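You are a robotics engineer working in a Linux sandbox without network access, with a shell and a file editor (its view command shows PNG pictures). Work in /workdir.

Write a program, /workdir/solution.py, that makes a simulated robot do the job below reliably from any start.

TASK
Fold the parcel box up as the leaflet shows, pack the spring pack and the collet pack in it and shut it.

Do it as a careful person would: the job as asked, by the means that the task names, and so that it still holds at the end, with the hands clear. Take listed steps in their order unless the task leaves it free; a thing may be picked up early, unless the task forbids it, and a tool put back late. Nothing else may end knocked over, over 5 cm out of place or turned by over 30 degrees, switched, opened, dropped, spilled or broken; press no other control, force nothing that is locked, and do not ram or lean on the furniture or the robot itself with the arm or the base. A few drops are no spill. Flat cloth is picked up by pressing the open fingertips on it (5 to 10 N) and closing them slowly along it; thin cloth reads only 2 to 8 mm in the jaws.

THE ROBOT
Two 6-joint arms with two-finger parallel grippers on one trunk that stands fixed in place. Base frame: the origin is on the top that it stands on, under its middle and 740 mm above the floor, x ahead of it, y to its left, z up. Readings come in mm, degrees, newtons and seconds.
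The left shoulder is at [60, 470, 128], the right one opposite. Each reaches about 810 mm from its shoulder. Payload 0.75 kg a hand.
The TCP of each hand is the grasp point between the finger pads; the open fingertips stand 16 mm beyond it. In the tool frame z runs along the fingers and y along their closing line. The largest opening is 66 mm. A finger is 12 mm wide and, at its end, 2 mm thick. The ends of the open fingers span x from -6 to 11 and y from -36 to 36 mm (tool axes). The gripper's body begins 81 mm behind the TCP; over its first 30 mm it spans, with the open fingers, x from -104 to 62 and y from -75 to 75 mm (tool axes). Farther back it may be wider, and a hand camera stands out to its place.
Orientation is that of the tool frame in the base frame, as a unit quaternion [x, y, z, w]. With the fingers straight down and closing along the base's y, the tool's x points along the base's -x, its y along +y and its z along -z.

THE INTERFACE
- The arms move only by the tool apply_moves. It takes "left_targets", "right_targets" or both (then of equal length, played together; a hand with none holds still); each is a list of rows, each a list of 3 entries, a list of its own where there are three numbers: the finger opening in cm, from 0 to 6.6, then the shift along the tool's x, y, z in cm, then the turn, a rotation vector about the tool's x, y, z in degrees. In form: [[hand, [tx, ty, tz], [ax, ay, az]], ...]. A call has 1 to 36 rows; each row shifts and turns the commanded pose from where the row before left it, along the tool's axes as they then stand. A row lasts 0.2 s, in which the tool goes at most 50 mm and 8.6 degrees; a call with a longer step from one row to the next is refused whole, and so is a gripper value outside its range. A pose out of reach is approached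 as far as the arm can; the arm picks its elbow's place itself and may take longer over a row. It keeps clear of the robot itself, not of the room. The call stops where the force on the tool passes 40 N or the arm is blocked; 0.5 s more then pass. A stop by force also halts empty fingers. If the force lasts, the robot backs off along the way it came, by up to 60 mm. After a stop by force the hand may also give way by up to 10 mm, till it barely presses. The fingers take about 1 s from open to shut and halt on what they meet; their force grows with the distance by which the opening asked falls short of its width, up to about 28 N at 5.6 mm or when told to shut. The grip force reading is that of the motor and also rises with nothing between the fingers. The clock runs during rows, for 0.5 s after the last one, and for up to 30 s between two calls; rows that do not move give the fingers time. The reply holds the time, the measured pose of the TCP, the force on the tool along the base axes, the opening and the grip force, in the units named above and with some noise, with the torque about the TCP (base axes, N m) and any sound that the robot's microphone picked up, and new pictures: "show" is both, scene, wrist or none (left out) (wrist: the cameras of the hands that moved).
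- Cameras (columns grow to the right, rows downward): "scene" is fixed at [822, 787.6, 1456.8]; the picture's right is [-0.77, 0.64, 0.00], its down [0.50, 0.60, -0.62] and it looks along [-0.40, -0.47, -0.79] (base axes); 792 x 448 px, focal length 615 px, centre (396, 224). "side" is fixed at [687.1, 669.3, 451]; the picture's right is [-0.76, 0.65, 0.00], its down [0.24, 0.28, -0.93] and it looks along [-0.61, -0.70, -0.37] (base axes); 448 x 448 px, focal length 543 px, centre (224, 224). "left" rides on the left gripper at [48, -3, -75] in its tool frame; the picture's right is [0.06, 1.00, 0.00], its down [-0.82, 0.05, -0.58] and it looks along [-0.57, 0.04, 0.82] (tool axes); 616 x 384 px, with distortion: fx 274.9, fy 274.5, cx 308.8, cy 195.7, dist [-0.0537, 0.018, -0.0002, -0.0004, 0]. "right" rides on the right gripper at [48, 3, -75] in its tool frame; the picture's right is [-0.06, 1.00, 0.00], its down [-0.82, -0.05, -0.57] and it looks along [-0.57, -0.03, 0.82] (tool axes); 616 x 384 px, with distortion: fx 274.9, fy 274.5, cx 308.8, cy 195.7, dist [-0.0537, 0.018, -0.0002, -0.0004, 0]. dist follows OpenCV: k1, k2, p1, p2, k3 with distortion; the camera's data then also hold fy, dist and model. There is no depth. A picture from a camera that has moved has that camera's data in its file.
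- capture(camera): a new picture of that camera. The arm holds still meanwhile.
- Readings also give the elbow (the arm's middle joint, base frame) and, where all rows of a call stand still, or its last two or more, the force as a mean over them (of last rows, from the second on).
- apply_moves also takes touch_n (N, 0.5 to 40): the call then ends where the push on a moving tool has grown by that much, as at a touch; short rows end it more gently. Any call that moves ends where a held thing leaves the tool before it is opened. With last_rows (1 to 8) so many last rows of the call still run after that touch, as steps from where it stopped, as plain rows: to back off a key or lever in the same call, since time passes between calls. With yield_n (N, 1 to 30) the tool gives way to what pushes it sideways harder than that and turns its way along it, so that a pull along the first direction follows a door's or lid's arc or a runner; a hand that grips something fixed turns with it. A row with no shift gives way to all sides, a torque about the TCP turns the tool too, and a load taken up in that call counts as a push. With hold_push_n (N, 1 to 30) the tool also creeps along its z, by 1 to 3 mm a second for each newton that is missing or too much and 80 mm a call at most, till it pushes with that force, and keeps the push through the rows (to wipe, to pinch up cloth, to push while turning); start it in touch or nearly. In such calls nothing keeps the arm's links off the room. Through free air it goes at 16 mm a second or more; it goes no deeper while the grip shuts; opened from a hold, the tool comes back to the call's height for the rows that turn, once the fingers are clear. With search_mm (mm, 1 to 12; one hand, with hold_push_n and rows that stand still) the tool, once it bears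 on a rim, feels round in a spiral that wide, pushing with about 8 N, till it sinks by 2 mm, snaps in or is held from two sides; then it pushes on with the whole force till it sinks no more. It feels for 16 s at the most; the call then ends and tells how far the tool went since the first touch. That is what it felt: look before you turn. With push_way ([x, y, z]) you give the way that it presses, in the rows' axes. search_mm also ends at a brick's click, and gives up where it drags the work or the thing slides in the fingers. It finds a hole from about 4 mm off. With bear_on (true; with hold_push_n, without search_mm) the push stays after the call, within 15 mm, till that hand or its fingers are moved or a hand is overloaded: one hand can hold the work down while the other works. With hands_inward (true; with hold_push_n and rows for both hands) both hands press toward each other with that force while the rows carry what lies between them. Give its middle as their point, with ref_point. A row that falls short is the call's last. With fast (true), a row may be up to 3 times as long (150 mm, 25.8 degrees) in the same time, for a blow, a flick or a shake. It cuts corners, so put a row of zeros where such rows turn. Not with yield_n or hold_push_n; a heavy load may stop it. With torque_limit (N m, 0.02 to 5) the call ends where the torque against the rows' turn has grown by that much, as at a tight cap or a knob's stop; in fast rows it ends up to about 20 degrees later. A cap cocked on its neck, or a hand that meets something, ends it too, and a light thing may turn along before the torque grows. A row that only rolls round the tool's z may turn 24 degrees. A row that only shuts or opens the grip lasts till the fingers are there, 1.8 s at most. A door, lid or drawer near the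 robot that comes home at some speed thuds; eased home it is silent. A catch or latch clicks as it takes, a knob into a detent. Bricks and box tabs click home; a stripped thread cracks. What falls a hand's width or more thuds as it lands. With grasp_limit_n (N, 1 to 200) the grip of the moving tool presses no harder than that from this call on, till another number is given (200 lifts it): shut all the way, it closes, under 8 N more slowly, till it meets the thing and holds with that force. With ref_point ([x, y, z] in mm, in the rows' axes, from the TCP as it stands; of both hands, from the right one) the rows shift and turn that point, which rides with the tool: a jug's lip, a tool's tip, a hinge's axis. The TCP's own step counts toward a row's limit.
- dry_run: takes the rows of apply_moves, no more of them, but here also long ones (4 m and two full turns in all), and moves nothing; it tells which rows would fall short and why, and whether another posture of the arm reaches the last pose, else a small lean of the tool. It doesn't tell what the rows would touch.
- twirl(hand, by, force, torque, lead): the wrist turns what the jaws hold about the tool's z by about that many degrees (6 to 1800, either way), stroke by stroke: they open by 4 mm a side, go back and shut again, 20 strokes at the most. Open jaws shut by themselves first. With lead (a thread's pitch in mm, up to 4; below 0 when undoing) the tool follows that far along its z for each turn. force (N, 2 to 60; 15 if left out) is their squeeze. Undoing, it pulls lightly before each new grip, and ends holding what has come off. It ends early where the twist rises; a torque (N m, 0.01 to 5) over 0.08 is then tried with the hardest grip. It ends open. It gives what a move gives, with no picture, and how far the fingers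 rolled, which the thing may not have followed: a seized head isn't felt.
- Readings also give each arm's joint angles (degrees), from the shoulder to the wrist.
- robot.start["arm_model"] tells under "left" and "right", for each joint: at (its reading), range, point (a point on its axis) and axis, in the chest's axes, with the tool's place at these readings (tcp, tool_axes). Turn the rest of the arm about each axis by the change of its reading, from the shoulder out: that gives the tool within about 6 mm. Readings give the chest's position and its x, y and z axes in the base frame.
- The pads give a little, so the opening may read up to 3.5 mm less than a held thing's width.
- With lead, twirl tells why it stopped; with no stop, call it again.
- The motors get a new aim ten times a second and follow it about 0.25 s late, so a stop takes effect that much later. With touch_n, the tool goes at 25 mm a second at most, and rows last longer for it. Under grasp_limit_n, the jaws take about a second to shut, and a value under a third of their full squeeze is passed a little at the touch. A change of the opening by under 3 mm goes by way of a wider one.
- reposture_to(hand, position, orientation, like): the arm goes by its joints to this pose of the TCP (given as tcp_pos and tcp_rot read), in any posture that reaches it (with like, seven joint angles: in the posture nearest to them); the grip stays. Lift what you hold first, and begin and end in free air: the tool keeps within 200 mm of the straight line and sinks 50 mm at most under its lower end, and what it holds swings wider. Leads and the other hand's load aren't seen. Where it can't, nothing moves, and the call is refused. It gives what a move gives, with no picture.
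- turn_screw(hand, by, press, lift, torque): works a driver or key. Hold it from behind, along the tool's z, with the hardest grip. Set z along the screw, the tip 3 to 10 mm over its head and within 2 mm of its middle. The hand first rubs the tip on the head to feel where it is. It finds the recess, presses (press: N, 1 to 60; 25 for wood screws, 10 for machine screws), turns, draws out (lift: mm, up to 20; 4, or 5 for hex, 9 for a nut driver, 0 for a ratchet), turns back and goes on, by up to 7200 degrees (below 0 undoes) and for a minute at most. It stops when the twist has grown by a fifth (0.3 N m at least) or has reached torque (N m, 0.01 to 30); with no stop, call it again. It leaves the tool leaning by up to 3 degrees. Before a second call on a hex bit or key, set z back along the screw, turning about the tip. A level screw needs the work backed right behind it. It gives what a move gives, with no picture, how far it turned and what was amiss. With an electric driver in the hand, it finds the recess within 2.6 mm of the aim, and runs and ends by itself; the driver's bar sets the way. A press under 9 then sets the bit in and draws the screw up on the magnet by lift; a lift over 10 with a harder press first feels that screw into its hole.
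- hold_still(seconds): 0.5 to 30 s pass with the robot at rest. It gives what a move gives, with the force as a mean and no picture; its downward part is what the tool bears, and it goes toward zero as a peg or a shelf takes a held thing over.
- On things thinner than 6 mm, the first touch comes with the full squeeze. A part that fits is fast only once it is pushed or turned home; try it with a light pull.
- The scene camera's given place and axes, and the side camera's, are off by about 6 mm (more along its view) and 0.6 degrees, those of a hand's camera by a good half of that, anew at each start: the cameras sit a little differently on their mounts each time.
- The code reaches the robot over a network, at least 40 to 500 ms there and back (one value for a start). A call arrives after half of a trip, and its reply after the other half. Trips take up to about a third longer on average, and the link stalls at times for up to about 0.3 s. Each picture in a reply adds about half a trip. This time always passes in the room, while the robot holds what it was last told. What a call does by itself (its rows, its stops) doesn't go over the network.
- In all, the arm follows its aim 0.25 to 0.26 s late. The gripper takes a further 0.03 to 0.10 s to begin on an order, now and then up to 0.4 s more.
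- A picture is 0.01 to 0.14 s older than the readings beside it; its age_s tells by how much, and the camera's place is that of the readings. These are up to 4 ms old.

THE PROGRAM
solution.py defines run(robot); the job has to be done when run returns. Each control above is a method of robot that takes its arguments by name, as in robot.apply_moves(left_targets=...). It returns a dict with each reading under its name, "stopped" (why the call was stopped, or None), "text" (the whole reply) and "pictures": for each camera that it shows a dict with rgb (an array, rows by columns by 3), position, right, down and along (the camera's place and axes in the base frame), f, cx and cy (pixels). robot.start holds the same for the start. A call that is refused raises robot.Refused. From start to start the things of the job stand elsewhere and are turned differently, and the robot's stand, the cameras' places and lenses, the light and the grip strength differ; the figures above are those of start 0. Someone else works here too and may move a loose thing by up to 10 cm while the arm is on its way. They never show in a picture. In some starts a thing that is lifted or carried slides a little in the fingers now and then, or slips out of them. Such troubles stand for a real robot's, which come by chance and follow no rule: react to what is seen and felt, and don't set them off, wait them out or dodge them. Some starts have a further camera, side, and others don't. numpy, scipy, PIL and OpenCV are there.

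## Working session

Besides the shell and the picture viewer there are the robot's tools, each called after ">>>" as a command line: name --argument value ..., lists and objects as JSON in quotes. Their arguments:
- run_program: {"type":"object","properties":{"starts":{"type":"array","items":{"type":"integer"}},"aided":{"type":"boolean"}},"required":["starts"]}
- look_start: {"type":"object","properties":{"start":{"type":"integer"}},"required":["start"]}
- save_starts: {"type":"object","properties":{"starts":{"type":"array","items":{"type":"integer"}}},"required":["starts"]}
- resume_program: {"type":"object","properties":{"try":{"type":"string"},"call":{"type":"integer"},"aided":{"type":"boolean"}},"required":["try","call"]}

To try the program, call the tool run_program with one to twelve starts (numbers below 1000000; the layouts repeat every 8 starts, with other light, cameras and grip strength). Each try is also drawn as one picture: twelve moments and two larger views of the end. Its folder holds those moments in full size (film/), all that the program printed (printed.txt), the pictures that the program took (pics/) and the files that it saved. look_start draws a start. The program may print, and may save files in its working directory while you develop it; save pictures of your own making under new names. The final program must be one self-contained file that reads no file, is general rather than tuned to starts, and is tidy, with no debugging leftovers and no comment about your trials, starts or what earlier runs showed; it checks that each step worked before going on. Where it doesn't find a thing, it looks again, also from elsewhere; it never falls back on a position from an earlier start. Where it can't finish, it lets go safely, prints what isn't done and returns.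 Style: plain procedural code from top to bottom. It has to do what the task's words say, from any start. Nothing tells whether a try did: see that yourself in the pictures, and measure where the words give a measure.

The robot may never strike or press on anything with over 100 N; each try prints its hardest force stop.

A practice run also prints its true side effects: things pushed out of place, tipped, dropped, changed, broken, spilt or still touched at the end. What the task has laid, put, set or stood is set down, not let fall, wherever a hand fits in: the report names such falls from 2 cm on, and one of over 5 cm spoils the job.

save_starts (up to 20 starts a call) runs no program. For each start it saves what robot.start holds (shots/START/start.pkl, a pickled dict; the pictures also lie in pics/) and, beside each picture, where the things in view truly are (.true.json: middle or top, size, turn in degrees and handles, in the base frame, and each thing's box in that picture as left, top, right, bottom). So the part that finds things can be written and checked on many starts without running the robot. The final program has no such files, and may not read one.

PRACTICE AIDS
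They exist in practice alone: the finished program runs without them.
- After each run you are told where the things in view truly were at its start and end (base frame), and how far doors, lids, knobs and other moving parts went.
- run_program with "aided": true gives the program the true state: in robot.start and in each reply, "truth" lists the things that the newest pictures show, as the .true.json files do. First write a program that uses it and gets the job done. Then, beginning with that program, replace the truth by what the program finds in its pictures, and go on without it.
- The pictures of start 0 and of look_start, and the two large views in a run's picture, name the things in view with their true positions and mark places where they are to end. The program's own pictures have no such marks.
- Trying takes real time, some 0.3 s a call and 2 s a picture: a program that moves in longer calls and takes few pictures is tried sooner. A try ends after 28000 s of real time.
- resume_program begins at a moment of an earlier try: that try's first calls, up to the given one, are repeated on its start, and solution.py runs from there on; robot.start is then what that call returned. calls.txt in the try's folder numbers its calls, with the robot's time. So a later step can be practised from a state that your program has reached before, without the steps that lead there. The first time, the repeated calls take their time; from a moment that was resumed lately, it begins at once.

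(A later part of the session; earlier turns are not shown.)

```bash
cd /workdir; cat dev/e_lid.py
```

```text
def tipped(angle):
    """The motion that tips the box onto its front edge."""
    return S['box'] @ turned(np.array([0, 98.1, 0]), [-np.radians(angle), 0, 0]) @ inv(S['box'])


def pinch_front():
    h, pinch = S['F'], front_pinch()
    hover(F=(raised(pinch, 80), 36))
    move({h: [(pinch, 36), (pinch, 0)]}, step=15, rest=3)
    check_grip(h, 5, 13)


def release_front():
    move({S['F']: [(None, 36)]}, rest=3)
    move({S['F']: [(raised(goal(S['F']), 75), None)]})


def slide_box(to):
    """Slide the box by its front wall."""
    pinch_front()
    S['box'] = to
    move({S['F']: [(front_pinch(), 0)]}, step=10, turn=2, rest=2)
    release_front()


def lid_grasp(r=22, **folds):
    return flap_grasp('flap', folds, 0, [-1, 0, 0], r)


def raise_back():
    """Tip the box to lift the lid off the bench, take the lid by its flap, push the ears in and raise the back wall."""
    h, k, pinch = S['F'], S['K'], front_pinch()

    def ears(b, z, lean):
        return tool([0, b, z], -tilted(toward(h), lean), toward(h), (8, 0, 16))

    flat = dict(back=-3, lid=0, flap=0)
    pinch_front()
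    hover(K=(tipped(30) @ lid_grasp(75, **flat), 66))
    move({h: [(tipped(t) @ pinch, 0) for t in range(0, 31, 5)]}, step=8, turn=3, rest=3)
    snap('tipped'); where(h)
    move({k: [(tipped(30) @ lid_grasp(**flat), grip) for grip in (66, 0)]}, rest=4)
    move({h: [(tipped(30 - t) @ pinch, 0) for t in range(0, 31, 5)],
          k: [(tipped(30 - t) @ lid_grasp(back=t / 5 - 3, lid=t / 6, flap=0.7 * t), 0) for t in range(0, 31, 5)]}, step=8, turn=3)
    check_grip(k, 0.8, 6)
    release_front()
    hover(F=(ears(-140, 80, 22), 56))
    move({h: [(ears(-145, 10, 10), 56)]}, free=[h])
    move({h: [(ears(-80, 10, 10), 56)]}, step=8)
    snap('ears')
    move({h: [(ears(-80, 8, 45), 56)]}, free=[h])
    move({h: [(ears(-80, 3, 45), 56), (pressed(h, ears(-80, 3, 45), -20 * UP, (8, 0, 16)), 56)]}, step=8)
    move({k: [(lid_grasp(back=t, lid=min(9, 5 + t / 4), flap=21 - 0.42 * t), 0) for t in np.linspace(3, 92, 15)]}, step=12, turn=3)
    snap('back'); where(k)
    move({k: [(lid_grasp(back=92 - 60 * t, lid=9 - 11 * t, flap=18 * t - 18), 0) for t in np.linspace(0, 1, 8)]}, step=15)
    move({k: [(None, 40)]}, rest=3)
    move({k: [(lid_grasp(70, back=30, lid=0, flap=0), 40), (raised(lid_grasp(70, back=30, lid=0, flap=0), 70), 40)]})
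    move({h: [(ears(-80, 3, 45), 10), (ears(-80, 14, 45), 10)]}, step=8)
    move({h: [(ears(-50, 40, 35), 10), (ears(-20, 90, 20), 10)]})


def crease_wing(s):
    h, k, name, slant = S['F'], S['K'], ('wing', s), np.radians(29 - 14 * s)

    def grasp(angle, back=0):
        P = panel_pose(name, {**S['folds'], name: angle})
        z = np.array([-s * np.sin(slant), np.cos(slant), 0])
        x = np.array([-s * np.cos(slant), -np.sin(slant), 0])
        return tool(at(P, np.array([s * 108, -292, 1.5]) - back * z), P[:3, :3] @ z, P[:3, :3] @ x, (3, 0, 16))

    hold, start = holding_pose(h, 0, -30, 30), S['folds'][name]
    hover(K=(raised(grasp(start, 40), 70), 50), F=(raised(hold, 90), 0))
    hold_down(h, hold, 20)
    move({k: [(grasp(start, 39), 50)]}, free=[k])
    move({k: [(grasp(start), 50), (grasp(start), 0)]}, step=12, rest=4)
    check_grip(k, 0.8, 6)
    move({k: [(grasp(t), 0) for t in np.linspace(start, 110, 12)]}, turn=6)
    snap('over'); where(k)
    move({k: [(grasp(t), 0) for t in range(105, 59, -10)]}, turn=6)
    move({k: [(None, 30)]}, rest=3)
    move({k: [(grasp(60, 40), 30), (raised(grasp(60, 40), 70), 30)]})
    lift_off(h, hold)


def crease_flap():
    h, k = S['F'], S['K']
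    hold = holding_pose(h, 0, -30, 30)
    hover(K=(raised(lid_grasp(58), 80), 50), F=(raised(hold, 90), 0))
    hold_down(h, hold, 20)
    move({k: [(lid_grasp(56), 50)]}, free=[k])
    move({k: [(lid_grasp(), 50), (lid_grasp(), 0)]}, rest=4)
    check_grip(k, 0.8, 6)
    move({k: [(lid_grasp(back=23, lid=3, flap=t), 0) for t in np.linspace(S['folds']['flap'], 120, 13)]}, step=15)
    snap('flap'); where(k)
    move({k: [(lid_grasp(back=23, lid=3, flap=t), 0) for t in range(110, 59, -10)]}, step=15)
    move({k: [(None, 40)]}, rest=3)
    move({k: [(lid_grasp(70, back=23, lid=3, flap=58), 40)]})
    lift_off(h, hold)


def pack_grasp(P):
    """The grasp from above across a pack that lies at pose P."""
    P = inv(S['box']) @ P
    return tool(P[:3, 3] + 3 * UP, -UP, -P[:3, 0] * np.copysign(1, P[0, 0]), (3, 0, 16))


def over_pack(P, height):
    return raised(pack_grasp(P), height) @ mat([27, 0, 0]), 66


def in_box(P):
    return np.abs(at(inv(S['box']), P[:3, 3])).max() < 80


def see_pack(view, name, P, reach=60):
    """A pack's pose, if the view shows it lying flat near P."""
    clear, P = search_pack(view, name, P[:3, 3], reach, 1.25, 3 * in_box(P))
    packed(name, clear, P)  # DEBUG
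    return P if clear > 0.3 else None


def find_pack(name):
    """Seek a pack in the scene picture and from the hands' cameras; give its pose and a close view of it."""
    for x in (None, 130, 0):
        if x is None:
            go_to_rest()
        else:
            hover(F=over_pack(mat([x, 270 * S['box'][1, 1], 0]), 190))
        finds = [search_pack(view, name, S['box'][:3, 3] * [0.8, 3, 0], 420, 2.5, 0) for view in (scene_view(), *glance(HANDS))]
        for clear, P in sorted(finds, key=lambda find: -find[0]):
            if clear > 0.08:
                hover(F=over_pack(P, 115))
                view = glance([S['F']])[0]
                P = see_pack(view, name, P)
                if P is not None:
                    return P, view
    raise Mishap(f'the {name} pack is not to be seen')


def way_clear(name, P, view):
    """The shortest shift of a pack that gives the fingers room: beside the arm's own base, the box's walls and the other pack."""
    other = next(n for n in PACKS if n != name)
    beside = see_pack(view, other, P, 150)
    grid = np.arange(-144, 145, 6)
    shifts = np.stack(np.meshgrid(grid, grid, [0]), -1).reshape(-1, 3)
    shifts = shifts[np.argsort(np.linalg.norm(shifts, axis=1))]

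    def room(shifts, tall, low):
        spots = np.array([(x, y, 0) for x in np.linspace(-1, 1, 7) for y in (-1, 0, 1)])
        reach = np.abs(at(inv(S['box']), at(P, spots * tall) + shifts[:, None])[..., :2]).max(2)
        gaps = 88 - reach if in_box(P) else reach - 99
        if beside is not None:
            near = np.abs(at(inv(beside), at(P, spots * low) + shifts[:, None])[..., :2]) - [PACKS[other][0] / 2, 22.5]
            gaps = np.minimum(gaps, near.max(2))
        return gaps.min(1)

    ends, size = P[:3, 3] + shifts, (PACKS[name][0] / 2, 22.5, 0)
    spare = np.minimum(room(shifts, (25, 52, 0), (14, 37, 0)), np.linalg.norm((ends - S[S['F']]['pt'][0])[:, :2], axis=1) - 200)
    passage = np.min([room(shifts * t, size, size) for t in (0.25, 0.5, 0.75, 1)], 0)
    good = (spare > 18) & (passage >= min(passage[0], 5)) & (ends[:, 0] > 15) & (ends[:, 0] < 300)
    return None if spare[0] > 0 else shifts[good.argmax()]


def draw_pack(P, shift):
    """Draw a pack along the bench under two fingertips."""
    h, B = S['F'], inv(S['box'])
    radius = (P[:3, 3] - S[h]['pt'][0]) * [1, 1, 0]
    distance = np.linalg.norm(radius)
    spot = at(B, P[:3, 3] + np.clip(140 / distance - 1, 0, 0.12) * radius + 18 * UP)
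    radius, across = B[:3, :3] @ radius, B[:3, :3] @ P[:3, 1]
    out = unit([max(radius[0], 0.25 * distance), radius[1], 0]) if distance < 230 else across * np.copysign(1, across @ radius)
    press = tool(spot, -tilted(out, 25 * (distance < 230)), -out, (-2, 0, 16))
    hover(F=(raised(press, 95), 30))
    hold_down(h, press, 9)
    move({h: [(pressed(h, mat(1.04 * shift) @ press, -9 * UP), 30)]}, step=10, rest=2)
    lift_off(h, mat(shift) @ press)


def carry_pack(name, P):
    """Take a pack up and set it down in the free half of the box; give its place there."""
    h = S['F']
    move({h: [over_pack(P, 25)]}, free=[h])
    P, before = see_pack(glance([h])[0], name, P), P
    if P is None or gap(P, before)[0] > 6:
        raise Mishap(f'the {name} pack has moved')
    taken = any(at(inv(S['box']), Q[:3, 3])[1] < 0 for Q in S['packed'].values())
    place = mat(at(S['box'], [0, 33 if taken else -33, 3]), frame(UP, S['box'][:3, 0]))
    grasp, put = pack_grasp(P), pack_grasp(place)
    move({h: [(raised(grasp, 22), 60)]}, step=10)
    move({h: [(grasp, 60)]}, step=5, touch_n=22)
    move({h: [(None, 0)]}, rest=3)
    where(h)
    check_grip(h, 40, 48)
    gate = put if in_box(P) else tool([0, 135, 6], -UP, [-1, 0, 0], (3, 0, 16))
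    fault(h, grasp, gate, put)  # DEBUG
    move({h: [(raised(T, 75), 0) for T in (grasp, gate, put)]})
    check_grip(h, 40, 48)
    move({h: [(raised(put, 26), 0)]}, free=[h])
    move({h: [(put, 0)]}, step=5)
    check_grip(h, 40, 48)
    move({h: [(None, 54)]}, rest=3)
    move({h: [(raised(put, 85), 54)]})
    return place


def put_pack(name):
    for _ in range(4):
        P, view = find_pack(name)
        shift = way_clear(name, P, view)
        if shift is not None and in_box(P):
            return P
        if shift is None or not shift.any():
            break
        draw_pack(P, shift)
        look([S['folds']])
    return carry_pack(name, P)


def fill_box():
    """Put in each pack that is not yet there, and see that all of them lie flat in the box."""
    for name in PACKS:
        if name not in S['packed']:
            S['packed'][name] = put_pack(name)
            hover(F=over_pack(S['packed'][name], 115))
            view = glance([S['F']])[0]
            seen = {n: see_pack(view, n, P) for n, P in S['packed'].items()}
            S['packed'] = {n: P for n, P in seen.items() if P is not None and in_box(P)}
            if len(S['packed']) < len(seen):
                raise Mishap('a pack does not lie in its place')


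def lid_frame(back, lid):
    """The lid's frame: origin in the middle of its crease, y along it toward the flap, z out of its outer face."""
    return panel_pose('lid', dict(back=back, lid=lid)) @ mat([0, -149.5, 1.5], np.diag([1.0, -1, -1]))


def tuck_wings():
    """Raise the lid, squeeze its wings together and lower them in between the side walls."""
    h, k = S['F'], S['K']

    def lid_at(angle):
        back = min(90, angle - np.interp(angle, [30, 115], [7, 28])) if angle < 118 else 90
        return lid_frame(back, angle - back)

    def corner(angle, a, off=0, force=0):
        L = lid_at(angle)
        slant, dive = np.radians([np.interp(angle, [30, 115, 150], [66, 20, -10]), np.interp(angle, [30, 80], [8, 27])])
        line, out = np.array([np.cos(dive), 0, -np.sin(dive)]), np.array([np.sin(dive), 0, np.cos(dive)])
        z = -np.cos(slant) * out - np.sin(slant) * np.array([0, 1, 0])
        x = np.cross(z, line)
        T = tool(at(L, np.array([a, 148, off + 1.5]) + (33 - 66 * np.array([1, 0, 0])) * line), L[:3, :3] @ z, L[:3, :3] @ x * -np.sign(x[1]), (3, 0, 16))
        return (pressed(k, T, [-force, 0, 0]) if force else T), 66

    def finger(angle, a, force=0):
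        T = tool(at(lid_at(angle), [-a, 142, -28]), [0.47, -0.62, -0.62], [0, 1, -1], (3, 0, 16))
        return (pressed(h, T, [force, 0, 0]) if force else T), 0

    under, pinch = corner(30, 125, 25)[0], front_pinch()
    tip = np.clip((34 - S['folds']['back'] - S['folds']['lid']) / 2, 0, 12)
    pinch_front()
    hover(K=(raised(under @ mat([0, 0, -70]), 165), 66))
    move({h: [(tipped(tip) @ pinch, 0)]}, turn=3)
    move({k: [(under @ mat([0, 0, -70]), 66), (under, 66)]})
    snap('under'); where(k)
    move({h: [(pinch, 0)], k: [corner(30, 125)]}, step=8, turn=3)
    move({k: [corner(t, 125) for t in np.linspace(35, 115, 15)]}, step=15, turn=4)
    snap('raised'); where(k)
    release_front()
    hover(F=(finger(115, 135)[0] @ mat([0, 0, -60]), 0))
    move({h: [finger(115, 122)]}, free=[h])
    move({h: [finger(115, 108), finger(115, 84, 5)], k: [corner(115, 108), corner(115, 82, 0, 5)]}, step=6, rest=2)
    snap('squeezed'); where(h); where(k)
    angles = np.linspace(115, 152, 10)
    move({h: [finger(t, 84, 5) for t in angles], k: [corner(t, 82, 0, 5) for t in angles]}, step=8, turn=3)
    snap('lowered'); where(h); where(k)
    move({h: [finger(152, 90), finger(152, 115)], k: [corner(152, 90), corner(152, 100)]}, step=8)
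    move({h: [(raised(goal(h), 90), None)], k: [(raised(goal(k), 50), None)]})


def tuck_flap():
    """Bend the flap in behind the front wall, with the other hand behind the box, and press the lid home."""
    h, k = S['F'], S['K']

    def astride(angle, l, off=0, force=0):
        L = lid_frame(90, angle)
        T, gap = two_tips(at(L, [0, l, off - 17])[1:], at(L, [0, 160, off + 1.5])[1:], -30, 1)
        return (pressed(h, T, [0, -force, 0]) if force else T), min(66, gap + 1)

    def behind(b, force=0, up=0):
        T = tool([-30, b, 44 + up], -tilted(toward(k), 40), toward(k), (-2, 0, 16))
        return (pressed(k, T, [0, force, 0]) if force else T), 50

    angle = S['folds']['lid'] + S['folds']['back'] - 90
    hover(F=astride(angle, 208, 60), K=behind(-130, 0, 70))
    move({h: [astride(angle, 208), astride(68, 208)]}, step=10)
    move({k: [behind(-115), behind(-99)]}, step=12)
    move({h: [astride(70, 197), astride(70, 179, 0, 8)], k: [behind(-98), behind(-98, 8)]}, step=4, rest=4)
    snap('flap'); where(h); where(k)
    move({h: [astride(t, 179, 0, 8) for t in (76, 82)]}, step=4, rest=2)
    snap('lid82'); where(h)
    move({h: [astride(82, 185), astride(82, 208)], k: [behind(-98), behind(-99)]}, step=4, rest=3)
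    T, gap = astride(90, 208)
    move({h: [(T, gap), (pressed(h, T, -10 * UP), gap)]}, step=5, rest=2)
    snap('home'); where(h)
    move({h: [(T, gap), astride(90, 208, 15), astride(90, 208, 90)], k: [behind(-100), behind(-120), behind(-130, 0, 90)]})
```

```bash
cd /workdir; cat dev/a_core.py dev/b_card.py
```

```text
import re

import cv2
import numpy as np
from scipy.optimize import least_squares
from scipy.spatial.transform import Rotation as Rot

HANDS = ('left', 'right')
J6 = [0, 1, 3, 4, 5, 6]
UP = np.array([0, 0, 1.0])
HULL = [(0, 0, 16), (62, 0, -81), (-110, 0, -92), (0, 75, -81), (0, -75, -81)]
S = {}


class Mishap(Exception):
    """A step went wrong and has to be tried again."""


class Stuck(Exception):
    """A step keeps going wrong."""


def unit(v):
    v = np.asarray(v, float)
    return v / np.linalg.norm(v)


def rotm(v):
    return cv2.Rodrigues(np.asarray(v, float))[0]


def rotv(R):
    return Rot.from_matrix(R).as_rotvec()


def mat(p, R=None):
    T = np.eye(4)
    T[:3, 3] = p
    if R is not None:
        T[:3, :3] = R
    return T


def inv(T):
    return mat(-T[:3, :3].T @ T[:3, 3], T[:3, :3].T)


def at(T, p):
    return np.asarray(p, float) @ T[:3, :3].T + T[:3, 3]


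def turned(point, turn):
    """The motion that turns about this point by this rotation vector."""
    R = rotm(turn)
    return mat(point - R @ point, R)


def frame(z, x):
    z = unit(z)
    x = unit(np.asarray(x, float) - z * np.dot(x, z))
    return np.column_stack([x, np.cross(z, x), z])


def ortho(R):
    u, _, v = np.linalg.svd(R)
    return u @ v


def blend(A, B, s):
    return mat(A[:3, 3] + s * (B[:3, 3] - A[:3, 3]), A[:3, :3] @ rotm(s * rotv(A[:3, :3].T @ B[:3, :3])))


def gap(A, B):
    return np.linalg.norm(A[:3, 3] - B[:3, 3]), np.degrees(np.linalg.norm(rotv(A[:3, :3].T @ B[:3, :3])))


def cross(a, b):
    return np.stack([a[..., 1] * b[..., 2] - a[..., 2] * b[..., 1], a[..., 2] * b[..., 0] - a[..., 0] * b[..., 2],
                     a[..., 0] * b[..., 1] - a[..., 1] * b[..., 0]], -1)


def fk(A, q):
    R, t = np.eye(3), np.zeros(3)
    pts, axs = np.zeros((6, 3)), np.zeros((6, 3))
    for i in range(6):
        pts[i], axs[i] = R @ A['pt'][i] + t, R @ A['ax'][i]
        Q = rotm(axs[i] * (q[i] - A['at'][i]))
        R, t = Q @ R, Q @ (t - pts[i]) + pts[i]
    return mat(t, R) @ A['T'], pts, axs


def jac(T, pts, axs):
    return np.vstack([cross(axs, T[:3, 3] - pts).T, axs.T])


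def ik(A, T, q):
    q = np.array(q, float)
    W = np.array([1, 1, 1, 200, 200, 200.])
    for _ in range(50):
        F, pts, axs = fk(A, q)
        e = np.r_[T[:3, 3] - F[:3, 3], rotv(T[:3, :3] @ F[:3, :3].T)] * W
        if np.abs(e).max() < 0.02:
            break
        J = jac(F, pts, axs) * W[:, None]
        d = np.linalg.solve(J.T @ J + 10 * np.eye(6), J.T @ e)
        q = np.clip(q + d * min(1, 0.4 / np.abs(d).max()), *A['lim'].T)
    return q, np.abs(e).max()


def read_pose(r, h):
    return mat(r[h + '_tcp_pos'], Rot.from_quat(r[h + '_tcp_rot']).as_matrix())


def read_q(r, h):
    return ik({**S[h], 'lim': S[h]['lim'] + [-1, 1]}, S[h]['stand'] @ read_pose(r, h), np.radians(np.array(r[h + '_joint angles'])[J6]))[0]


def true_pose(h):
    return fk(S[h], S[h]['q'] + S[h]['off'])[0]


def goal(h):
    return fk(S[h], S[h]['goal'])[0]


def begin(robot):
    r = robot.start
    S.update(robot=robot, last=r, clicks=0, packed={}, folds=dict.fromkeys(PANELS, 0.0))
    for h in HANDS:
        m = r['arm_model'][h]
        o = np.array([0, 0, r['chest position'][2]], float)
        S[h] = dict(at=np.radians(np.array(m['at'])[J6]), lim=np.radians(np.array(m['range'])[J6]),
                    pt=np.array(m['point'])[J6] + o, ax=np.array([unit(m['axis'][i]) for i in J6]),
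                    T=mat(np.array(m['tcp']) + o, ortho(np.array(m['tool_axes']).T)),
                    off=np.zeros(6), stand=np.eye(4), grip=66.0, servo=np.array([0.18, 0.10, 0.2, 0.42]), way=np.zeros(6))
        S[h]['cov'] = np.diag(np.r_[np.zeros(6), 0.04, 0.03, 0.2, 0.1] ** 2)
        S[h]['q'] = read_q(r, h)
        S[h]['mount'] = inv(read_pose(r, h)) @ given_pose(r['pictures'][h])
        resync(h)


def lag_terms(A, q, way):
    """How far each joint rests from its aim: a fixed part, and a part linear in the servo figures (radians)."""
    _, pts, _ = fk(A, q)
    r = np.linalg.norm((pts - pts[1])[:, :2], axis=1) * np.sign((pts - pts[1])[:, :2] @ (pts[4] - pts[1])[:2])
    load = (7.2 * r[2] + 3.3 * r[3] + 2.8 * r[4] + 7.1 * r[5]) / 1000
    L = np.zeros((6, 4))
    L[1, :2] = load, -way[1] * (load + 4.5)
    L[2, 2:] = 1, -way[2]
    return np.radians(-way * [0.14, 0, 0, 0.16, 0.27, 0.15]), np.radians(L)


def lag(A, q, way):
    fixed, L = lag_terms(A, q, way)
    return fixed + L @ A['servo']


def resync(h):
    A = S[h]
    A['way'] = np.zeros(6)
    A['goal'] = A['q'] + A['off']
    A['cmd'] = fk(A, A['q'] - lag(A, A['q'], A['way']))[0]
    doubt(h)


def doubt(h):
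    """Take the robot's hidden aim for this hand to be only roughly known."""
    A, X = S[h], np.eye(6)
    X[:3, 3:] = cross(np.eye(3), -A['cmd'][:3, 3]).T
    A['cov'][:6, :], A['cov'][:, :6] = 0, 0
    A['cov'][:6, :6] = X @ np.diag(np.array([4, 4, 7, 0.012, 0.012, 0.012]) ** 2) @ X.T


def learn(h):
    """After a free move, refine the estimate of the robot's hidden aim and of the joints' friction."""
    A = S[h]
    qc, _ = ik(A, A['cmd'], A['q'])
    F, pts, axs = fk(A, qc)
    X = np.eye(6)
    X[:3, 3:] = cross(np.eye(3), F[:3, 3]).T
    fixed, L = lag_terms(A, A['q'], A['way'])
    H = np.hstack([np.linalg.pinv(jac(F, pts, axs)) @ X, L])
    y = A['q'] - qc - fixed - L @ A['servo']
    sd = np.radians([0.1, 0.2, 0.18, 0.2, 0.2, 0.25]) + np.radians([.1, .8, .3, .1, .2, .1]) * (1 - np.abs(A['way']))
    C = H @ A['cov'] @ H.T
    sd *= np.maximum(1, np.abs(y) / np.sqrt(np.diag(C) + sd ** 2) / 1.5)
    K = A['cov'] @ H.T @ np.linalg.inv(C + np.diag(sd ** 2))
    x = K @ y
    A['cov'] = A['cov'] - K @ H @ A['cov']
    A['cmd'] = mat(x[:3], rotm(x[3:6])) @ A['cmd']
    A['servo'] = A['servo'] + x[6:]


def note(r):
    S['last'] = r
    S['clicks'] += r['text'].count('click')
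    for h in HANDS:
        S[h]['q'] = read_q(r, h)
    record(r)  # DEBUG


def play(tracks, rest=1, free=(), **options):
    """Run joint tracks {hand: [(q, grip), ...]} of equal length, with the joints' lag made up for."""
    rows, steps = {h: [] for h in tracks}, []
    for i in range(len(next(iter(tracks.values())))):
        aims = {}
        for h, track in tracks.items():
            A, (q, grip) = S[h], track[i]
            A['way'] = np.clip(A['way'] + (q - A['goal']) / np.radians(0.15), -1, 1)
            A['goal'], A['grip'] = q, grip
            aims[h] = fk(A, q - A['off'] - lag(A, q, A['way']))[0]
        n = 1 + int(max(max(d / 49, a / 8.4) for d, a in (gap(S[h]['cmd'], aims[h]) for h in tracks)))
        steps += [i] * n
        for h in tracks:
            start = S[h]['cmd']
            rows[h] += [row_to(h, blend(start, aims[h], k / n)) for k in range(1, n + 1)]
    for h in tracks:
        rows[h] += [row_to(h, S[h]['cmd'])] * rest
    for i in range(0, len(steps) + rest, 36):
        extra = options if i + 36 >= len(steps) + rest else {}
        try:
            r = S['robot'].apply_moves(**{h + '_targets': rows[h][i:i + 36] for h in tracks}, **extra)
        except S['robot'].Refused as refusal:
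            r = {**S['last'], 'stopped': None, 'text': f'out of reach: {refusal}'}
        note(r)
        if r['stopped'] or 'out of reach' in r['text']:
            print(' STOP', r['stopped'], [l for l in r['text'].split('\n') if 'out of reach' in l])  # DEBUG
            whole = {h: tracks.get(h) or [(S[h]['goal'], S[h]['grip'])] * (steps[-1] + 1 if steps else 1) for h in HANDS}
            for h in HANDS if r['stopped'] else tracks:
                resync(h)
            slip = re.search(r'row (\d+) \((left|right) hand\): the held thing left', r['stopped'] or '')
            done = steps[min(i + int(slip[1]), len(steps) - 1)] if slip and steps else 0
            if not slip or whole[slip[2]][done][1] == 0:
                raise Mishap(r['stopped'] or 'a pose was out of reach')
            # Card that slides along half-open fingers is reported as lost, but the move may go on.
            return play({h: track[done:] for h, track in whole.items()}, rest, **options)
    for h in free:
        learn(h)


def row_to(h, aim):
    D, S[h]['cmd'] = inv(S[h]['cmd']) @ aim, aim
    return [float(S[h]['grip']) / 10, (D[:3, 3] / 10).tolist(), np.degrees(rotv(D[:3, :3])).tolist()]


def move(paths, step=25, turn=5, joints=False, **options):
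    """Move through the waypoints {hand: [(pose, grip), ...]}, straight or by the joints."""
    tracks = {h: [] for h in paths}
    now = {h: (S[h]['goal'], S[h]['grip']) for h in paths}
    for i in range(max(len(p) for p in paths.values())):
        legs, n = {}, 1
        for h, path in paths.items():
            T, grip = path[min(i, len(path) - 1)]
            start = fk(S[h], now[h][0])[0]
            T = start if T is None else T
            d, a = gap(start, T)
            q = None
            if joints:
                q = solve(h, T)
                a = max(a, np.degrees(np.abs(q - now[h][0]).max()) * 0.7)
            legs[h] = start, T, q, now[h][1] if grip is None else grip
            n = max(n, int(np.ceil(d / step)), int(np.ceil(a / turn)))
        for h, (start, T, end, grip) in legs.items():
            q0, g0 = now[h]
            q = q0
            for k in range(1, n + 1):
                if joints:
                    q = q0 + (end - q0) * k / n
                else:
                    q, miss = ik(S[h], blend(start, T, k / n), q)
                    if miss > 3:
                        raise Mishap(f'the {h} hand cannot reach its place')
                tracks[h].append((q, grip))
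            now[h] = q, grip
    play(tracks, **options)


def solve(h, T):
    """Joint angles for a pose, in the elbow-up posture with the wrist bent down."""
    A = S[h]
    best = None
    wrist = at(T, [0, 0, -200])[:2] - A['pt'][1][:2]
    side = 1 if h == 'right' else -1
    for roll in (0, 1.8, -1.8):
        q, miss = ik(A, T, [side * np.arctan2(wrist[1], wrist[0]), 0.3, 1.4, 0, 1.2, roll])
        cost = miss + 5 * (q[4] < 0) + 0.1 * abs(q[3])
        if best is None or cost < best[0]:
            best = cost, q, miss
        if cost < 0.3:
            break
    if best[2] > 3:
        raise Mishap(f'the {h} hand cannot reach its place')
    return best[1]


def plan_frame(x, y, yaw):
    """The box's own frame: a away from the mast, b toward the front wall, z up; mirrored if the front is on the right."""
    front = np.array([np.sin(yaw), -np.cos(yaw), 0])
    out = np.array([front[1], -front[0], 0]) * np.sign(front[1])
    return mat([x, y, 0], np.column_stack([out, front, [0, 0, 1]]))


def tool(p, z, x, tip=(0, 0, 16)):
    """The tool pose that puts its point tip at p, with its axes z and x; all in the box's frame."""
    B = S['box']
    R = frame(B[:3, :3] @ np.asarray(z, float), B[:3, :3] @ np.asarray(x, float))
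    tip = np.array(tip, float) * [1, np.linalg.det(B[:3, :3]), 1]
    return mat(at(B, p) - R @ tip, R)


def pressed(h, T, force, tip=(0, 0, 16)):
    """The aim that makes a hand which is stopped at pose T push with this force (N, in the box's frame)."""
    q = solve(h, T)
    F, pts, axs = fk(S[h], q)
    arms = cross(axs, at(F, np.array(tip) * [1, np.linalg.det(S['box'][:3, :3]), 1]) - pts) / 1000
    return fk(S[h], q + arms @ (S['box'][:3, :3] @ np.asarray(force, float)) / [140, 260, 450, 60, 180, 20])[0]


def both(half):
    return half + [(-a, b) for a, b in half[::-1]]


def make_panels():
    """Each panel of the flat blank: its parent, a point on its crease, the way out from there, and its outline."""
    panels = dict(
        base=(None, (0, 0), (0, 1), both([(91.2, -96.6), (91.2, 96.6)])),
        front=('base', (0, 96.6), (0, 1), both([(92.4, 96.6), (92.4, 149.6)])),
        top=('front', (0, 149.6), (0, 1), both([(88.8, 149.6), (88.8, 156.5)])),
        inner=('top', (0, 156.5), (0, 1), both([(88.8, 156.5), (86, 208), (66, 208), (66, 210.9), (35, 210.9), (35, 208)])),
        back=('base', (0, -96.6), (0, -1), both([(91.3, -149.5), (91.3, -96.6)])),
        lid=('back', (0, -149.5), (0, -1), both([(87, -332.6), (87, -149.5)])),
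        flap=('lid', (0, -332.6), (0, -1), both([(70, -376.6), (82, -332.6)])))
    for s in (1, -1):
        panels['side', s] = 'base', (91.2 * s, 0), (s, 0), [(s * a, b) for a, b in [(91.2, -93.1), (144.3, -93.1), (144.3, 93.1), (91.2, 93.1)]]
        panels['wing', s] = 'lid', (87 * s, 0), (s, 0), [(s * a, -b) for a, b in [(87, 155), (100, 158.5), (116.4, 175.7), (131.7, 204), (131.7, 308), (87, 325)]]
        for e in (1, -1):
            panels['ear', s, e] = ('side', s), (0, 93.1 * e), (0, e), [(s * a, e * b) for a, b in [(94.7, 93.1), (142.4, 93.1), (142.4, 133), (132.8, 152.5), (94.7, 152.5)]]
    return panels


PANELS = make_panels()
PACKS = dict(spring=(110, 2, 0), collet=(75, 0, 2))


def panel_pose(name, folds):
    """Where a panel of the flat blank goes, in the box's frame, with the creases at these angles (degrees)."""
    parent, point, out, _ = PANELS[name]
    if parent is None:
        return np.eye(4)
    p = np.array([*point, 1.5])
    R = rotm(np.array([out[1], -out[0], 0]) * np.radians(folds[name]))
    return panel_pose(parent, folds) @ mat(p - R @ p, R)
```

```bash
cd /workdir; cut -c1-220 dev/c_see.py
```

```text
def make_rims():
    """A map of the flat blank's panels (1 mm a pixel), and points along their rims: panel, place, way out, cut or creased."""
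    chart, rims = np.full((620, 320), 255, np.uint8), []
    for i, (name, (_, _, _, outline)) in enumerate(PANELS.items()):
        poly = np.array(outline, float)
        cv2.fillPoly(chart, [np.int32((poly + CHART) * 16)], i, shift=4)
        sense = np.sign(cv2.contourArea(np.float32(poly), True))
        for p, q in zip(poly, np.roll(poly, -1, 0)):
            length = np.linalg.norm(q - p)
            way = (q - p) / length
            creases = [n for n, (parent, point, out, _) in PANELS.items()
                       if parent and name in (n, parent) and np.abs((np.array([p, q]) - point) @ out).max() < 0.01]
            if length > 12 and name not in creases:
                rims += [[i, *(p + s * way), sense * way[1], -sense * way[0], not creases] for s in np.linspace(3, length - 3, int(length / 5))]
    return chart, np.array(rims)


SURE = 0.45
CHART = np.array([160, 390])
MAP, RIMS = make_rims()


def all_panels(box, folds):
    return np.array([box @ panel_pose(name, folds) for name in PANELS])


def pixel(image, uv, outside=0):
    u, v = np.rint(uv[..., 0]).astype(int), np.rint(uv[..., 1]).astype(int)
    inside = (u >= 0) & (v >= 0) & (u < image.shape[1]) & (v < image.shape[0])
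    return np.where(inside, image[v * inside, u * inside], outside)


def given_pose(picture):
    return mat(picture['position'], ortho(np.column_stack([picture[k] for k in ('right', 'down', 'along')])))


def warmth(rgb):
    return (rgb[..., 0] - rgb[..., 2]) / (rgb.sum(-1) + 30)


def camera_traits(pictures):
    """Colour gains that give card its usual tone in this camera, and the pixels that its own fingers leave free."""
    rgb = np.float32([cv2.GaussianBlur(p['rgb'], (0, 0), 1) for p in pictures])
    gain = np.float32([200, 174, 134]) / np.median(rgb[(warmth(rgb) > 0.03) & (rgb.max(-1) > 80)], 0)
    fingers = np.uint8((rgb * gain).max((0, 3)) < 140) * (len(pictures) > 1)
    return gain, cv2.dilate(cv2.morphologyEx(np.uint8(fingers), cv2.MORPH_OPEN, np.ones((7, 7))), np.ones((9, 9))) == 0


def make_view(picture, T, gain, free):
    """A picture with its camera, and maps of what looks like card and what like the bench."""
    rgb = cv2.GaussianBlur(np.float32(picture['rgb']) * gain, (0, 0), 0.7)
    return dict(T=T, rgb=rgb, f=np.array([picture['f'], picture.get('fy', picture['f'])]), centre=np.array([picture['cx'], picture['cy']]),
                dist=picture.get('dist', np.zeros(5)), free=free, card=free & (warmth(rgb) > 0.05), bench=free & (warmth(rgb) < -0.04))


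def project(view, T, points):
    p = (points - T[:3, 3]) @ T[:3, :3]
    x = p[..., :2] / np.maximum(p[..., 2:], 1)
    r = np.minimum((x * x).sum(-1, keepdims=True), 3)
    return view['centre'] + view['f'] * x * (1 + r * (view['dist'][0] + r * view['dist'][1]))


def depth_along(poses, eye, ways):
    """How far along each ray, in its own lengths, the first panel lies."""
    eyes, ways = np.einsum('pi,pij->pj', eye - poses[:, :3, 3], poses[:, :3, :3]), ways @ poses[:, :3, :3]
    t = (1.5 - eyes[:, 2:]) / np.where(np.abs(ways[..., 2]) > 1e-6, ways[..., 2], 1e-6)
    hit = pixel(MAP, eyes[:, None, :2] + t[..., None] * ways[..., :2] + CHART, 255) == np.arange(len(poses))[:, None]
    return np.where(hit & (t > 0), t, np.inf).min(0)


def rim_points(poses, panel, local):
    return np.einsum('nij,nj->ni', poses[panel, :3, :3], local) + poses[panel, :3, 3]


def outline(view, T, poses, rims=RIMS):
    """The rim points that should show as edges: their panel, place on it, pixel, way out in the picture, and whether no card lies beyond."""
    panel, eye, cut = rims[:, 0].astype(int), T[:3, 3], rims[:, 5] > 0
    middle, out = np.c_[rims[:, 1:3], np.full(len(rims), 1.5)], np.c_[rims[:, 3:5], np.zeros(len(rims))]
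    sight = middle - np.einsum('pi,pij->pj', eye - poses[:, :3, 3], poses[:, :3, :3])[panel]
    aside = cross(cross(out, UP), sight)
    aside *= (np.sign((aside * out).sum(1)) / np.linalg.norm(aside, axis=1))[:, None]
    local = middle + 1.5 * np.where(cut[:, None], np.sign(aside) * UP, aside)
    points, ahead, beyond = (rim_points(poses, panel, p) for p in (local, local + cross(out, UP), local + 2.5 * aside))
    uv, distance = project(view, T, points), np.linalg.norm(sight, axis=1)
    normal = (project(view, T, ahead) - uv)[:, ::-1] * [1, -1]
    normal *= (np.sign(((project(view, T, beyond) - uv) * normal).sum(1)) / (np.linalg.norm(normal, axis=1) + 1e-9))[:, None]
    before, behind = ((depth_along(poses, eye, p - eye) - 1) * distance for p in (points, beyond))
    keep = ((points - eye) @ T[:3, 2] > 30) & (pixel(view['free'], uv) > 0) & (before > -2) & (behind > np.where(cut, -2, 15))
    return panel[keep], local[keep], uv[keep], normal[keep], np.isinf(behind[keep])


def find_edges(view, uv, normal, width):
    """The likeliest edge of card along each normal, and how surely it is one (0 to 1)."""
    steps = np.arange(-width - 2.5, width + 2.6, 0.5)
    line = uv[:, None] + steps[:, None] * normal[:, None]
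    rgb = np.mean([cv2.remap(view['rgb'], np.float32(line + s * normal[:, None, ::-1] * [1, -1]), None, cv2.INTER_LINEAR, borderMode=cv2.BORDER_REPLICATE)
                   for s in (-2, -1, 0, 1, 2)], 0)
    warm, change = warmth(rgb), (rgb[:, 3:-5] - rgb[:, 5:-3]) / (rgb[:, 4:-4].mean(2, keepdims=True) + 30)
    cooler = np.clip((warm[:, :-8] - warm[:, 8:] - 0.04) / 0.08, 0, 1) * (warm[:, 8:] < 0.05)
    strength = 2.5 * cooler * (change[..., 0] - change[..., 2]) + (1 - cooler) * np.abs(change.mean(2))
    before, peak, after, steps = strength[:, :-2], strength[:, 1:-1], strength[:, 2:], steps[5:-5]
    sound = (peak >= np.maximum(before, after)) & (warm[:, :-10] > 0.05) & pixel(view['free'], line[:, 5:-5])
    best = np.arange(len(uv)), (peak * sound * (1 - 0.5 * (steps / width) ** 2)).argmax(1)
    shift = steps + 0.25 * (after - before) / np.maximum(2 * peak - before - after, 1e-3) * sound
    return shift[best], np.clip((peak * sound - 0.03) / 0.2, 0, 1)[best]


def support(views, box, folds, width=2.5):
    """How well the views bear out this state of the box, and how many edge points they should show."""
    poses, scores = all_panels(box, folds), []
    for view in views:
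        _, _, uv, normal, _ = outline(view, view['T'], poses)
        if len(uv):
            scores += list(find_edges(view, uv, normal, width)[1] - 0.25 - 0.5 * pixel(view['bench'], uv - (width + 1) * normal))
    return sum(scores), len(scores)


def shifted(box, a, b, turn):
    return box @ mat([a, b, 0], rotm([0, 0, turn]))


def search_box(views, box, folds, reach, turns, margin):
    """The place near box where most of its outline has card inside and bench outside, and how much of it does."""
    grid = np.arange(-reach, reach + 1, margin)
    shifts = np.stack(np.meshgrid(grid, grid, [0]), -1).reshape(-1, 1, 3)
    best = -1e9, box
    for turn in np.radians(turns):
        B, score = shifted(box, 0, 0, turn), 0
        poses = all_panels(B, folds)
        for view in views:
            panel, local, _, normal, clear = outline({**view, 'free': view['free'] | True}, view['T'], poses, RIMS[::3])
            points, normal = rim_points(poses, panel, local)[clear], normal[clear]
            uv = project(view, view['T'], points + shifts)
            step = normal * (margin * view['f'][0] / np.linalg.norm(points - view['T'][:3, 3], axis=1))[:, None]
            score = score + ((pixel(view['card'], uv - step) & pixel(view['bench'], uv + step)) - pixel(view['bench'], uv - step)).sum(1)
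        if score.max() > best[0]:
            best = score.max(), mat(shifts[score.argmax(), 0]) @ B
    return best


def fit_edges(views, box, folds, loose, slack, widths, used=RIMS):
    """Fit the box's place, the loose creases (name: degrees) and the cameras (slack: mm, degrees) to the edges in the views."""
    names = [n for n in loose if n in PANELS]
    spread = np.r_[np.array(loose.get('box', (0, 0)))[[0, 0, 1]] * [1, 1, np.pi / 180], [loose[n] for n in names],
                   np.tile(np.repeat([slack[0], np.radians(slack[1])], 3), len(views))]

    def state(x):
        x = x * spread
        return (shifted(box, *x[:3]), {**folds, **{n: folds[n] + d for n, d in zip(names, x[3:])}},
                [v['T'] @ mat(c[:3], rotm(c[3:])) for v, c in zip(views, x[3 + len(names):].reshape(-1, 6))])

    def offsets(x):
        B, angles, cameras = state(x)
        poses = all_panels(B, angles)
        return np.concatenate([((project(v, T, rim_points(poses, panel, local)) - uv) * normal).sum(1)
                               for v, T, (panel, local, uv, normal, _) in zip(views, cameras, rims)])

    x, unit_steps = np.zeros(len(spread)), np.eye(len(spread))
    for width in widths:
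        B, angles, cameras = state(x)
        rims = [outline(v, T, all_panels(B, angles), used) for v, T in zip(views, cameras)]
        shift, sure = np.concatenate([find_edges(v, uv, normal, width) for v, (_, _, uv, normal, _) in zip(views, rims) if len(uv)] + [np.zeros((2, 0))], 1)
        J = np.column_stack([offsets(x + 0.01 * e) / 0.01 for e in unit_steps])
        step, noise = np.zeros(len(x)), max(0.7, width / 4)
        for scale in (3, 2, 1, 1):
            weight = sure / (1 + ((J @ step - shift) / noise / scale) ** 2) ** 2 / (2 * noise) ** 2
            H = J.T @ (J * weight[:, None]) + unit_steps
            step = np.linalg.solve(H, J.T @ (weight * shift) - x)
        x += step
    B, angles, cameras = state(x)
    return dict(box=B, folds=angles, cameras=cameras, cover=np.linalg.inv(H) * np.outer(spread, spread),
                seen=sure[np.abs(J @ step - shift) < 1.2].sum(), expected=len(sure))


def hangs_on(name, creases):
    return name is not None and (name in creases or hangs_on(PANELS[name][0], creases))


def fit_state(views, box, guess, creases):
    """The box's place and these creases' angles, sought from a guess: how well the views bear them out, and both.

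    A free crease springs back to under 75 degrees. One that is guessed to be held further over keeps its angle, save the lid's."""
    folds, free = guess, [name for name in PANELS if name in creases and (guess[name] < 75 or name == 'lid')]
    firm = RIMS[~np.array([hangs_on(name, free) for name in PANELS])[RIMS[:, 0].astype(int)]]
    box = fit_edges(views, box, folds, {'box': (10, 3)}, (0.3, 0.06), (12, 8, 5, 3), firm if len(firm) > 200 else RIMS)['box']
    for span in (90, 16)[:len(free) + 1]:
        for name in free:
            angles = [guess[name], folds[name], *(a for a in range(0, 73, 4) if abs(a - folds[name]) <= span)]
            folds = max(({**folds, name: a} for a in angles), key=lambda f: support(views, box, f, 3)[0] - min(abs(f[name] - guess[name]) / 3, 9))
        fit = fit_edges(views, box, folds, {'box': (5, 2), **dict.fromkeys(free, 5)}, (0.5, 0.1), (4, 3, 2))
        box, folds = fit['box'], {**folds, **{name: np.clip(fit['folds'][name], -3, 95 if name == 'lid' else 74) for name in free}}
    score, points = support(views, box, folds)
    return score / max(points, 150), box, folds


def locate(views, box, guesses, creases):
    """The best fit from any of these guesses at the folds: at first near the box's last place, then far and wide."""
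    def best():
        return fits[np.argmax([fit[0] + 0.03 * (i % len(guesses) == 0) for i, fit in enumerate(fits)])]

    fits = [fit_state(views, box, folds, creases) for folds in guesses]
    if best()[0] < SURE:
        fits += [fit_state(views, search_box(views, box, folds, 130, range(-24, 25, 3), 7)[1], folds, creases) for folds in guesses]
    for shift in ((6, 0), (-6, 0), (0, 6), (0, -6)):
        if best()[0] < SURE:
            fits += [fit_state(views, shifted(best()[1], *shift, 0), folds, creases) for folds in guesses]
    return best()


def camera_pose(h, q):
    return fk(S[h], q + S[h]['off'])[0] @ S[h]['mount']


def calibrate(shots, box):
    """Correct each arm's model from views (hand, joints, picture) of the flat blank; give the blank's place and how many views agree."""
    spread = np.r_[np.tile(np.r_[np.full(6, 0.035), 5, 5, 0.006, 0.006, 3, 3, 6, 0.006, 0.006, 0.006], 2), 100, 100, 0.5]

    def state(x):
        x = x * spread
        return {h: (y[:6], mat([*y[6:8], 0]) @ turned(S[h]['pt'][0] * [1, 1, 0], [*y[8:10], 0]), S[h]['mount'] @ mat(y[10:13], rotm(y[13:])))
                for h, y in zip(HANDS, x[:32].reshape(2, 16))}, shifted(box, *x[32:])

    def camera(h, q, off, stand, mount):
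        return stand @ fk(S[h], q + S[h]['off'] + off)[0] @ mount

    def misses(x):
        arms, B = state(x)
        errors = [(inv(B @ T) @ camera(h, q, *arms[h]), L) for h, q, T, L in sights]
        return np.concatenate([L @ np.r_[D[:3, 3], rotv(D[:3, :3])] for D, L in errors] + [x])

    x = np.zeros(len(spread))
    for rough in (True, False):
        (arms, B), sights = state(x), []
        for h, q, picture in shots:
            view = make_view(picture, camera(h, q, *arms[h]), *S[h]['traits'])
            near = search_box([view], B, S['folds'], 64, np.arange(-9, 10, 1.5), 8)[1] if rough else B
            fit = fit_edges([view], near, S['folds'], {}, *(((12, 4), (16, 12, 8, 6, 4, 3, 2, 2)) if rough else ((6, 1.2), (6, 4, 3, 2, 2))))
            if fit['seen'] > 50:
                cover = fit['cover'][-6:, -6:] + np.diag(np.repeat([0.2, 0.001], 3) ** 2)
                sights.append((h, q, inv(near) @ fit['cameras'][0], np.linalg.cholesky(np.linalg.inv(cover)).T))
        result = least_squares(misses, least_squares(misses, x, loss='soft_l1').x, loss='cauchy', f_scale=2.5)
        x = result.x
    agree = [s[0] for s, miss in zip(sights, result.fun[:-len(x)].reshape(-1, 6)) if np.abs(miss).max() < 3]
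    S['dbg'] = result, sights  # DEBUG
    return (*state(x), min(agree.count(h) for h in HANDS))


def correct_arm(h, off, stand, mount):
    A = S[h]
    A.update(off=A['off'] + off, goal=A['goal'] + off, mount=mount, pt=at(stand, A['pt']), ax=A['ax'] @ stand[:3, :3].T,
             lim=A['lim'] + np.c_[np.maximum(off, 0), np.minimum(off, 0)], **{k: stand @ A[k] for k in ('stand', 'T', 'cmd')})


def search_pack(view, name, centre, reach, cell, floor):
    """Where a pack shows, by its white label in a coloured rim or, upturned, by its plain outline: how clearly, and its pose."""
    length, strong, weak = PACKS[name]
    tint = np.log((view['rgb'][..., strong] + 10) / (view['rgb'][..., weak] + 10))
    maps = np.dstack([np.abs(tint) + (view['rgb'].max(2) < 90), tint]).astype(np.float32)
    grid = np.arange(-reach - 60, reach + 61, cell)
    plane = np.stack(np.meshgrid(grid, grid, [0]), -1)[:, :, 0]

    def along_sides(image, inset):
        """For each place of the pack, the image's mean on strips so far inside its two ends and the halves of its two sides."""
        ends, sides = (cv2.blur(image, tuple(int(w / cell) | 1 for w in window)) for window in ((2, 30), (length / 3, 2)))
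        return np.array([np.roll(ends, round(s * (length / 2 - inset) / cell), 1) for s in (1, -1)] +
                        [np.roll(sides, (round(s * (22.5 - inset) / cell), round(t * length / 4 / cell)), (0, 1)) for s in (1, -1) for t in (1, -1)])

    best = 0, None
    for yaw in np.radians(np.arange(0, 180, 2 * cell)):
        T = mat([*centre[:2], floor], rotm([0, 0, yaw]))
        top, foot = (cv2.remap(maps, np.float32(project(view, view['T'], at(T, plane) + z * UP)), None, cv2.INTER_LINEAR) for z in (18, 0))
        rim = along_sides(top[..., 1], 2.5)
        label = rim - along_sides(top[..., 0], 8)
        plain = np.minimum(rim, along_sides(foot[..., 1], 2.5)) - np.minimum(along_sides(top[..., 1], -3), along_sides(foot[..., 1], -3)).clip(0.3)
        score = np.maximum(label.min(0) + 0.3 * label.mean(0), plain.min(0)) * (np.hypot(plane[..., 0], plane[..., 1]) <= reach)
        S['dbg'] = label.min(0).max(), plain.min(0).max()  # DEBUG
        if score.max() > best[0]:
            best = score.max(), T @ mat(plane.reshape(-1, 3)[score.argmax()])
    return best
```

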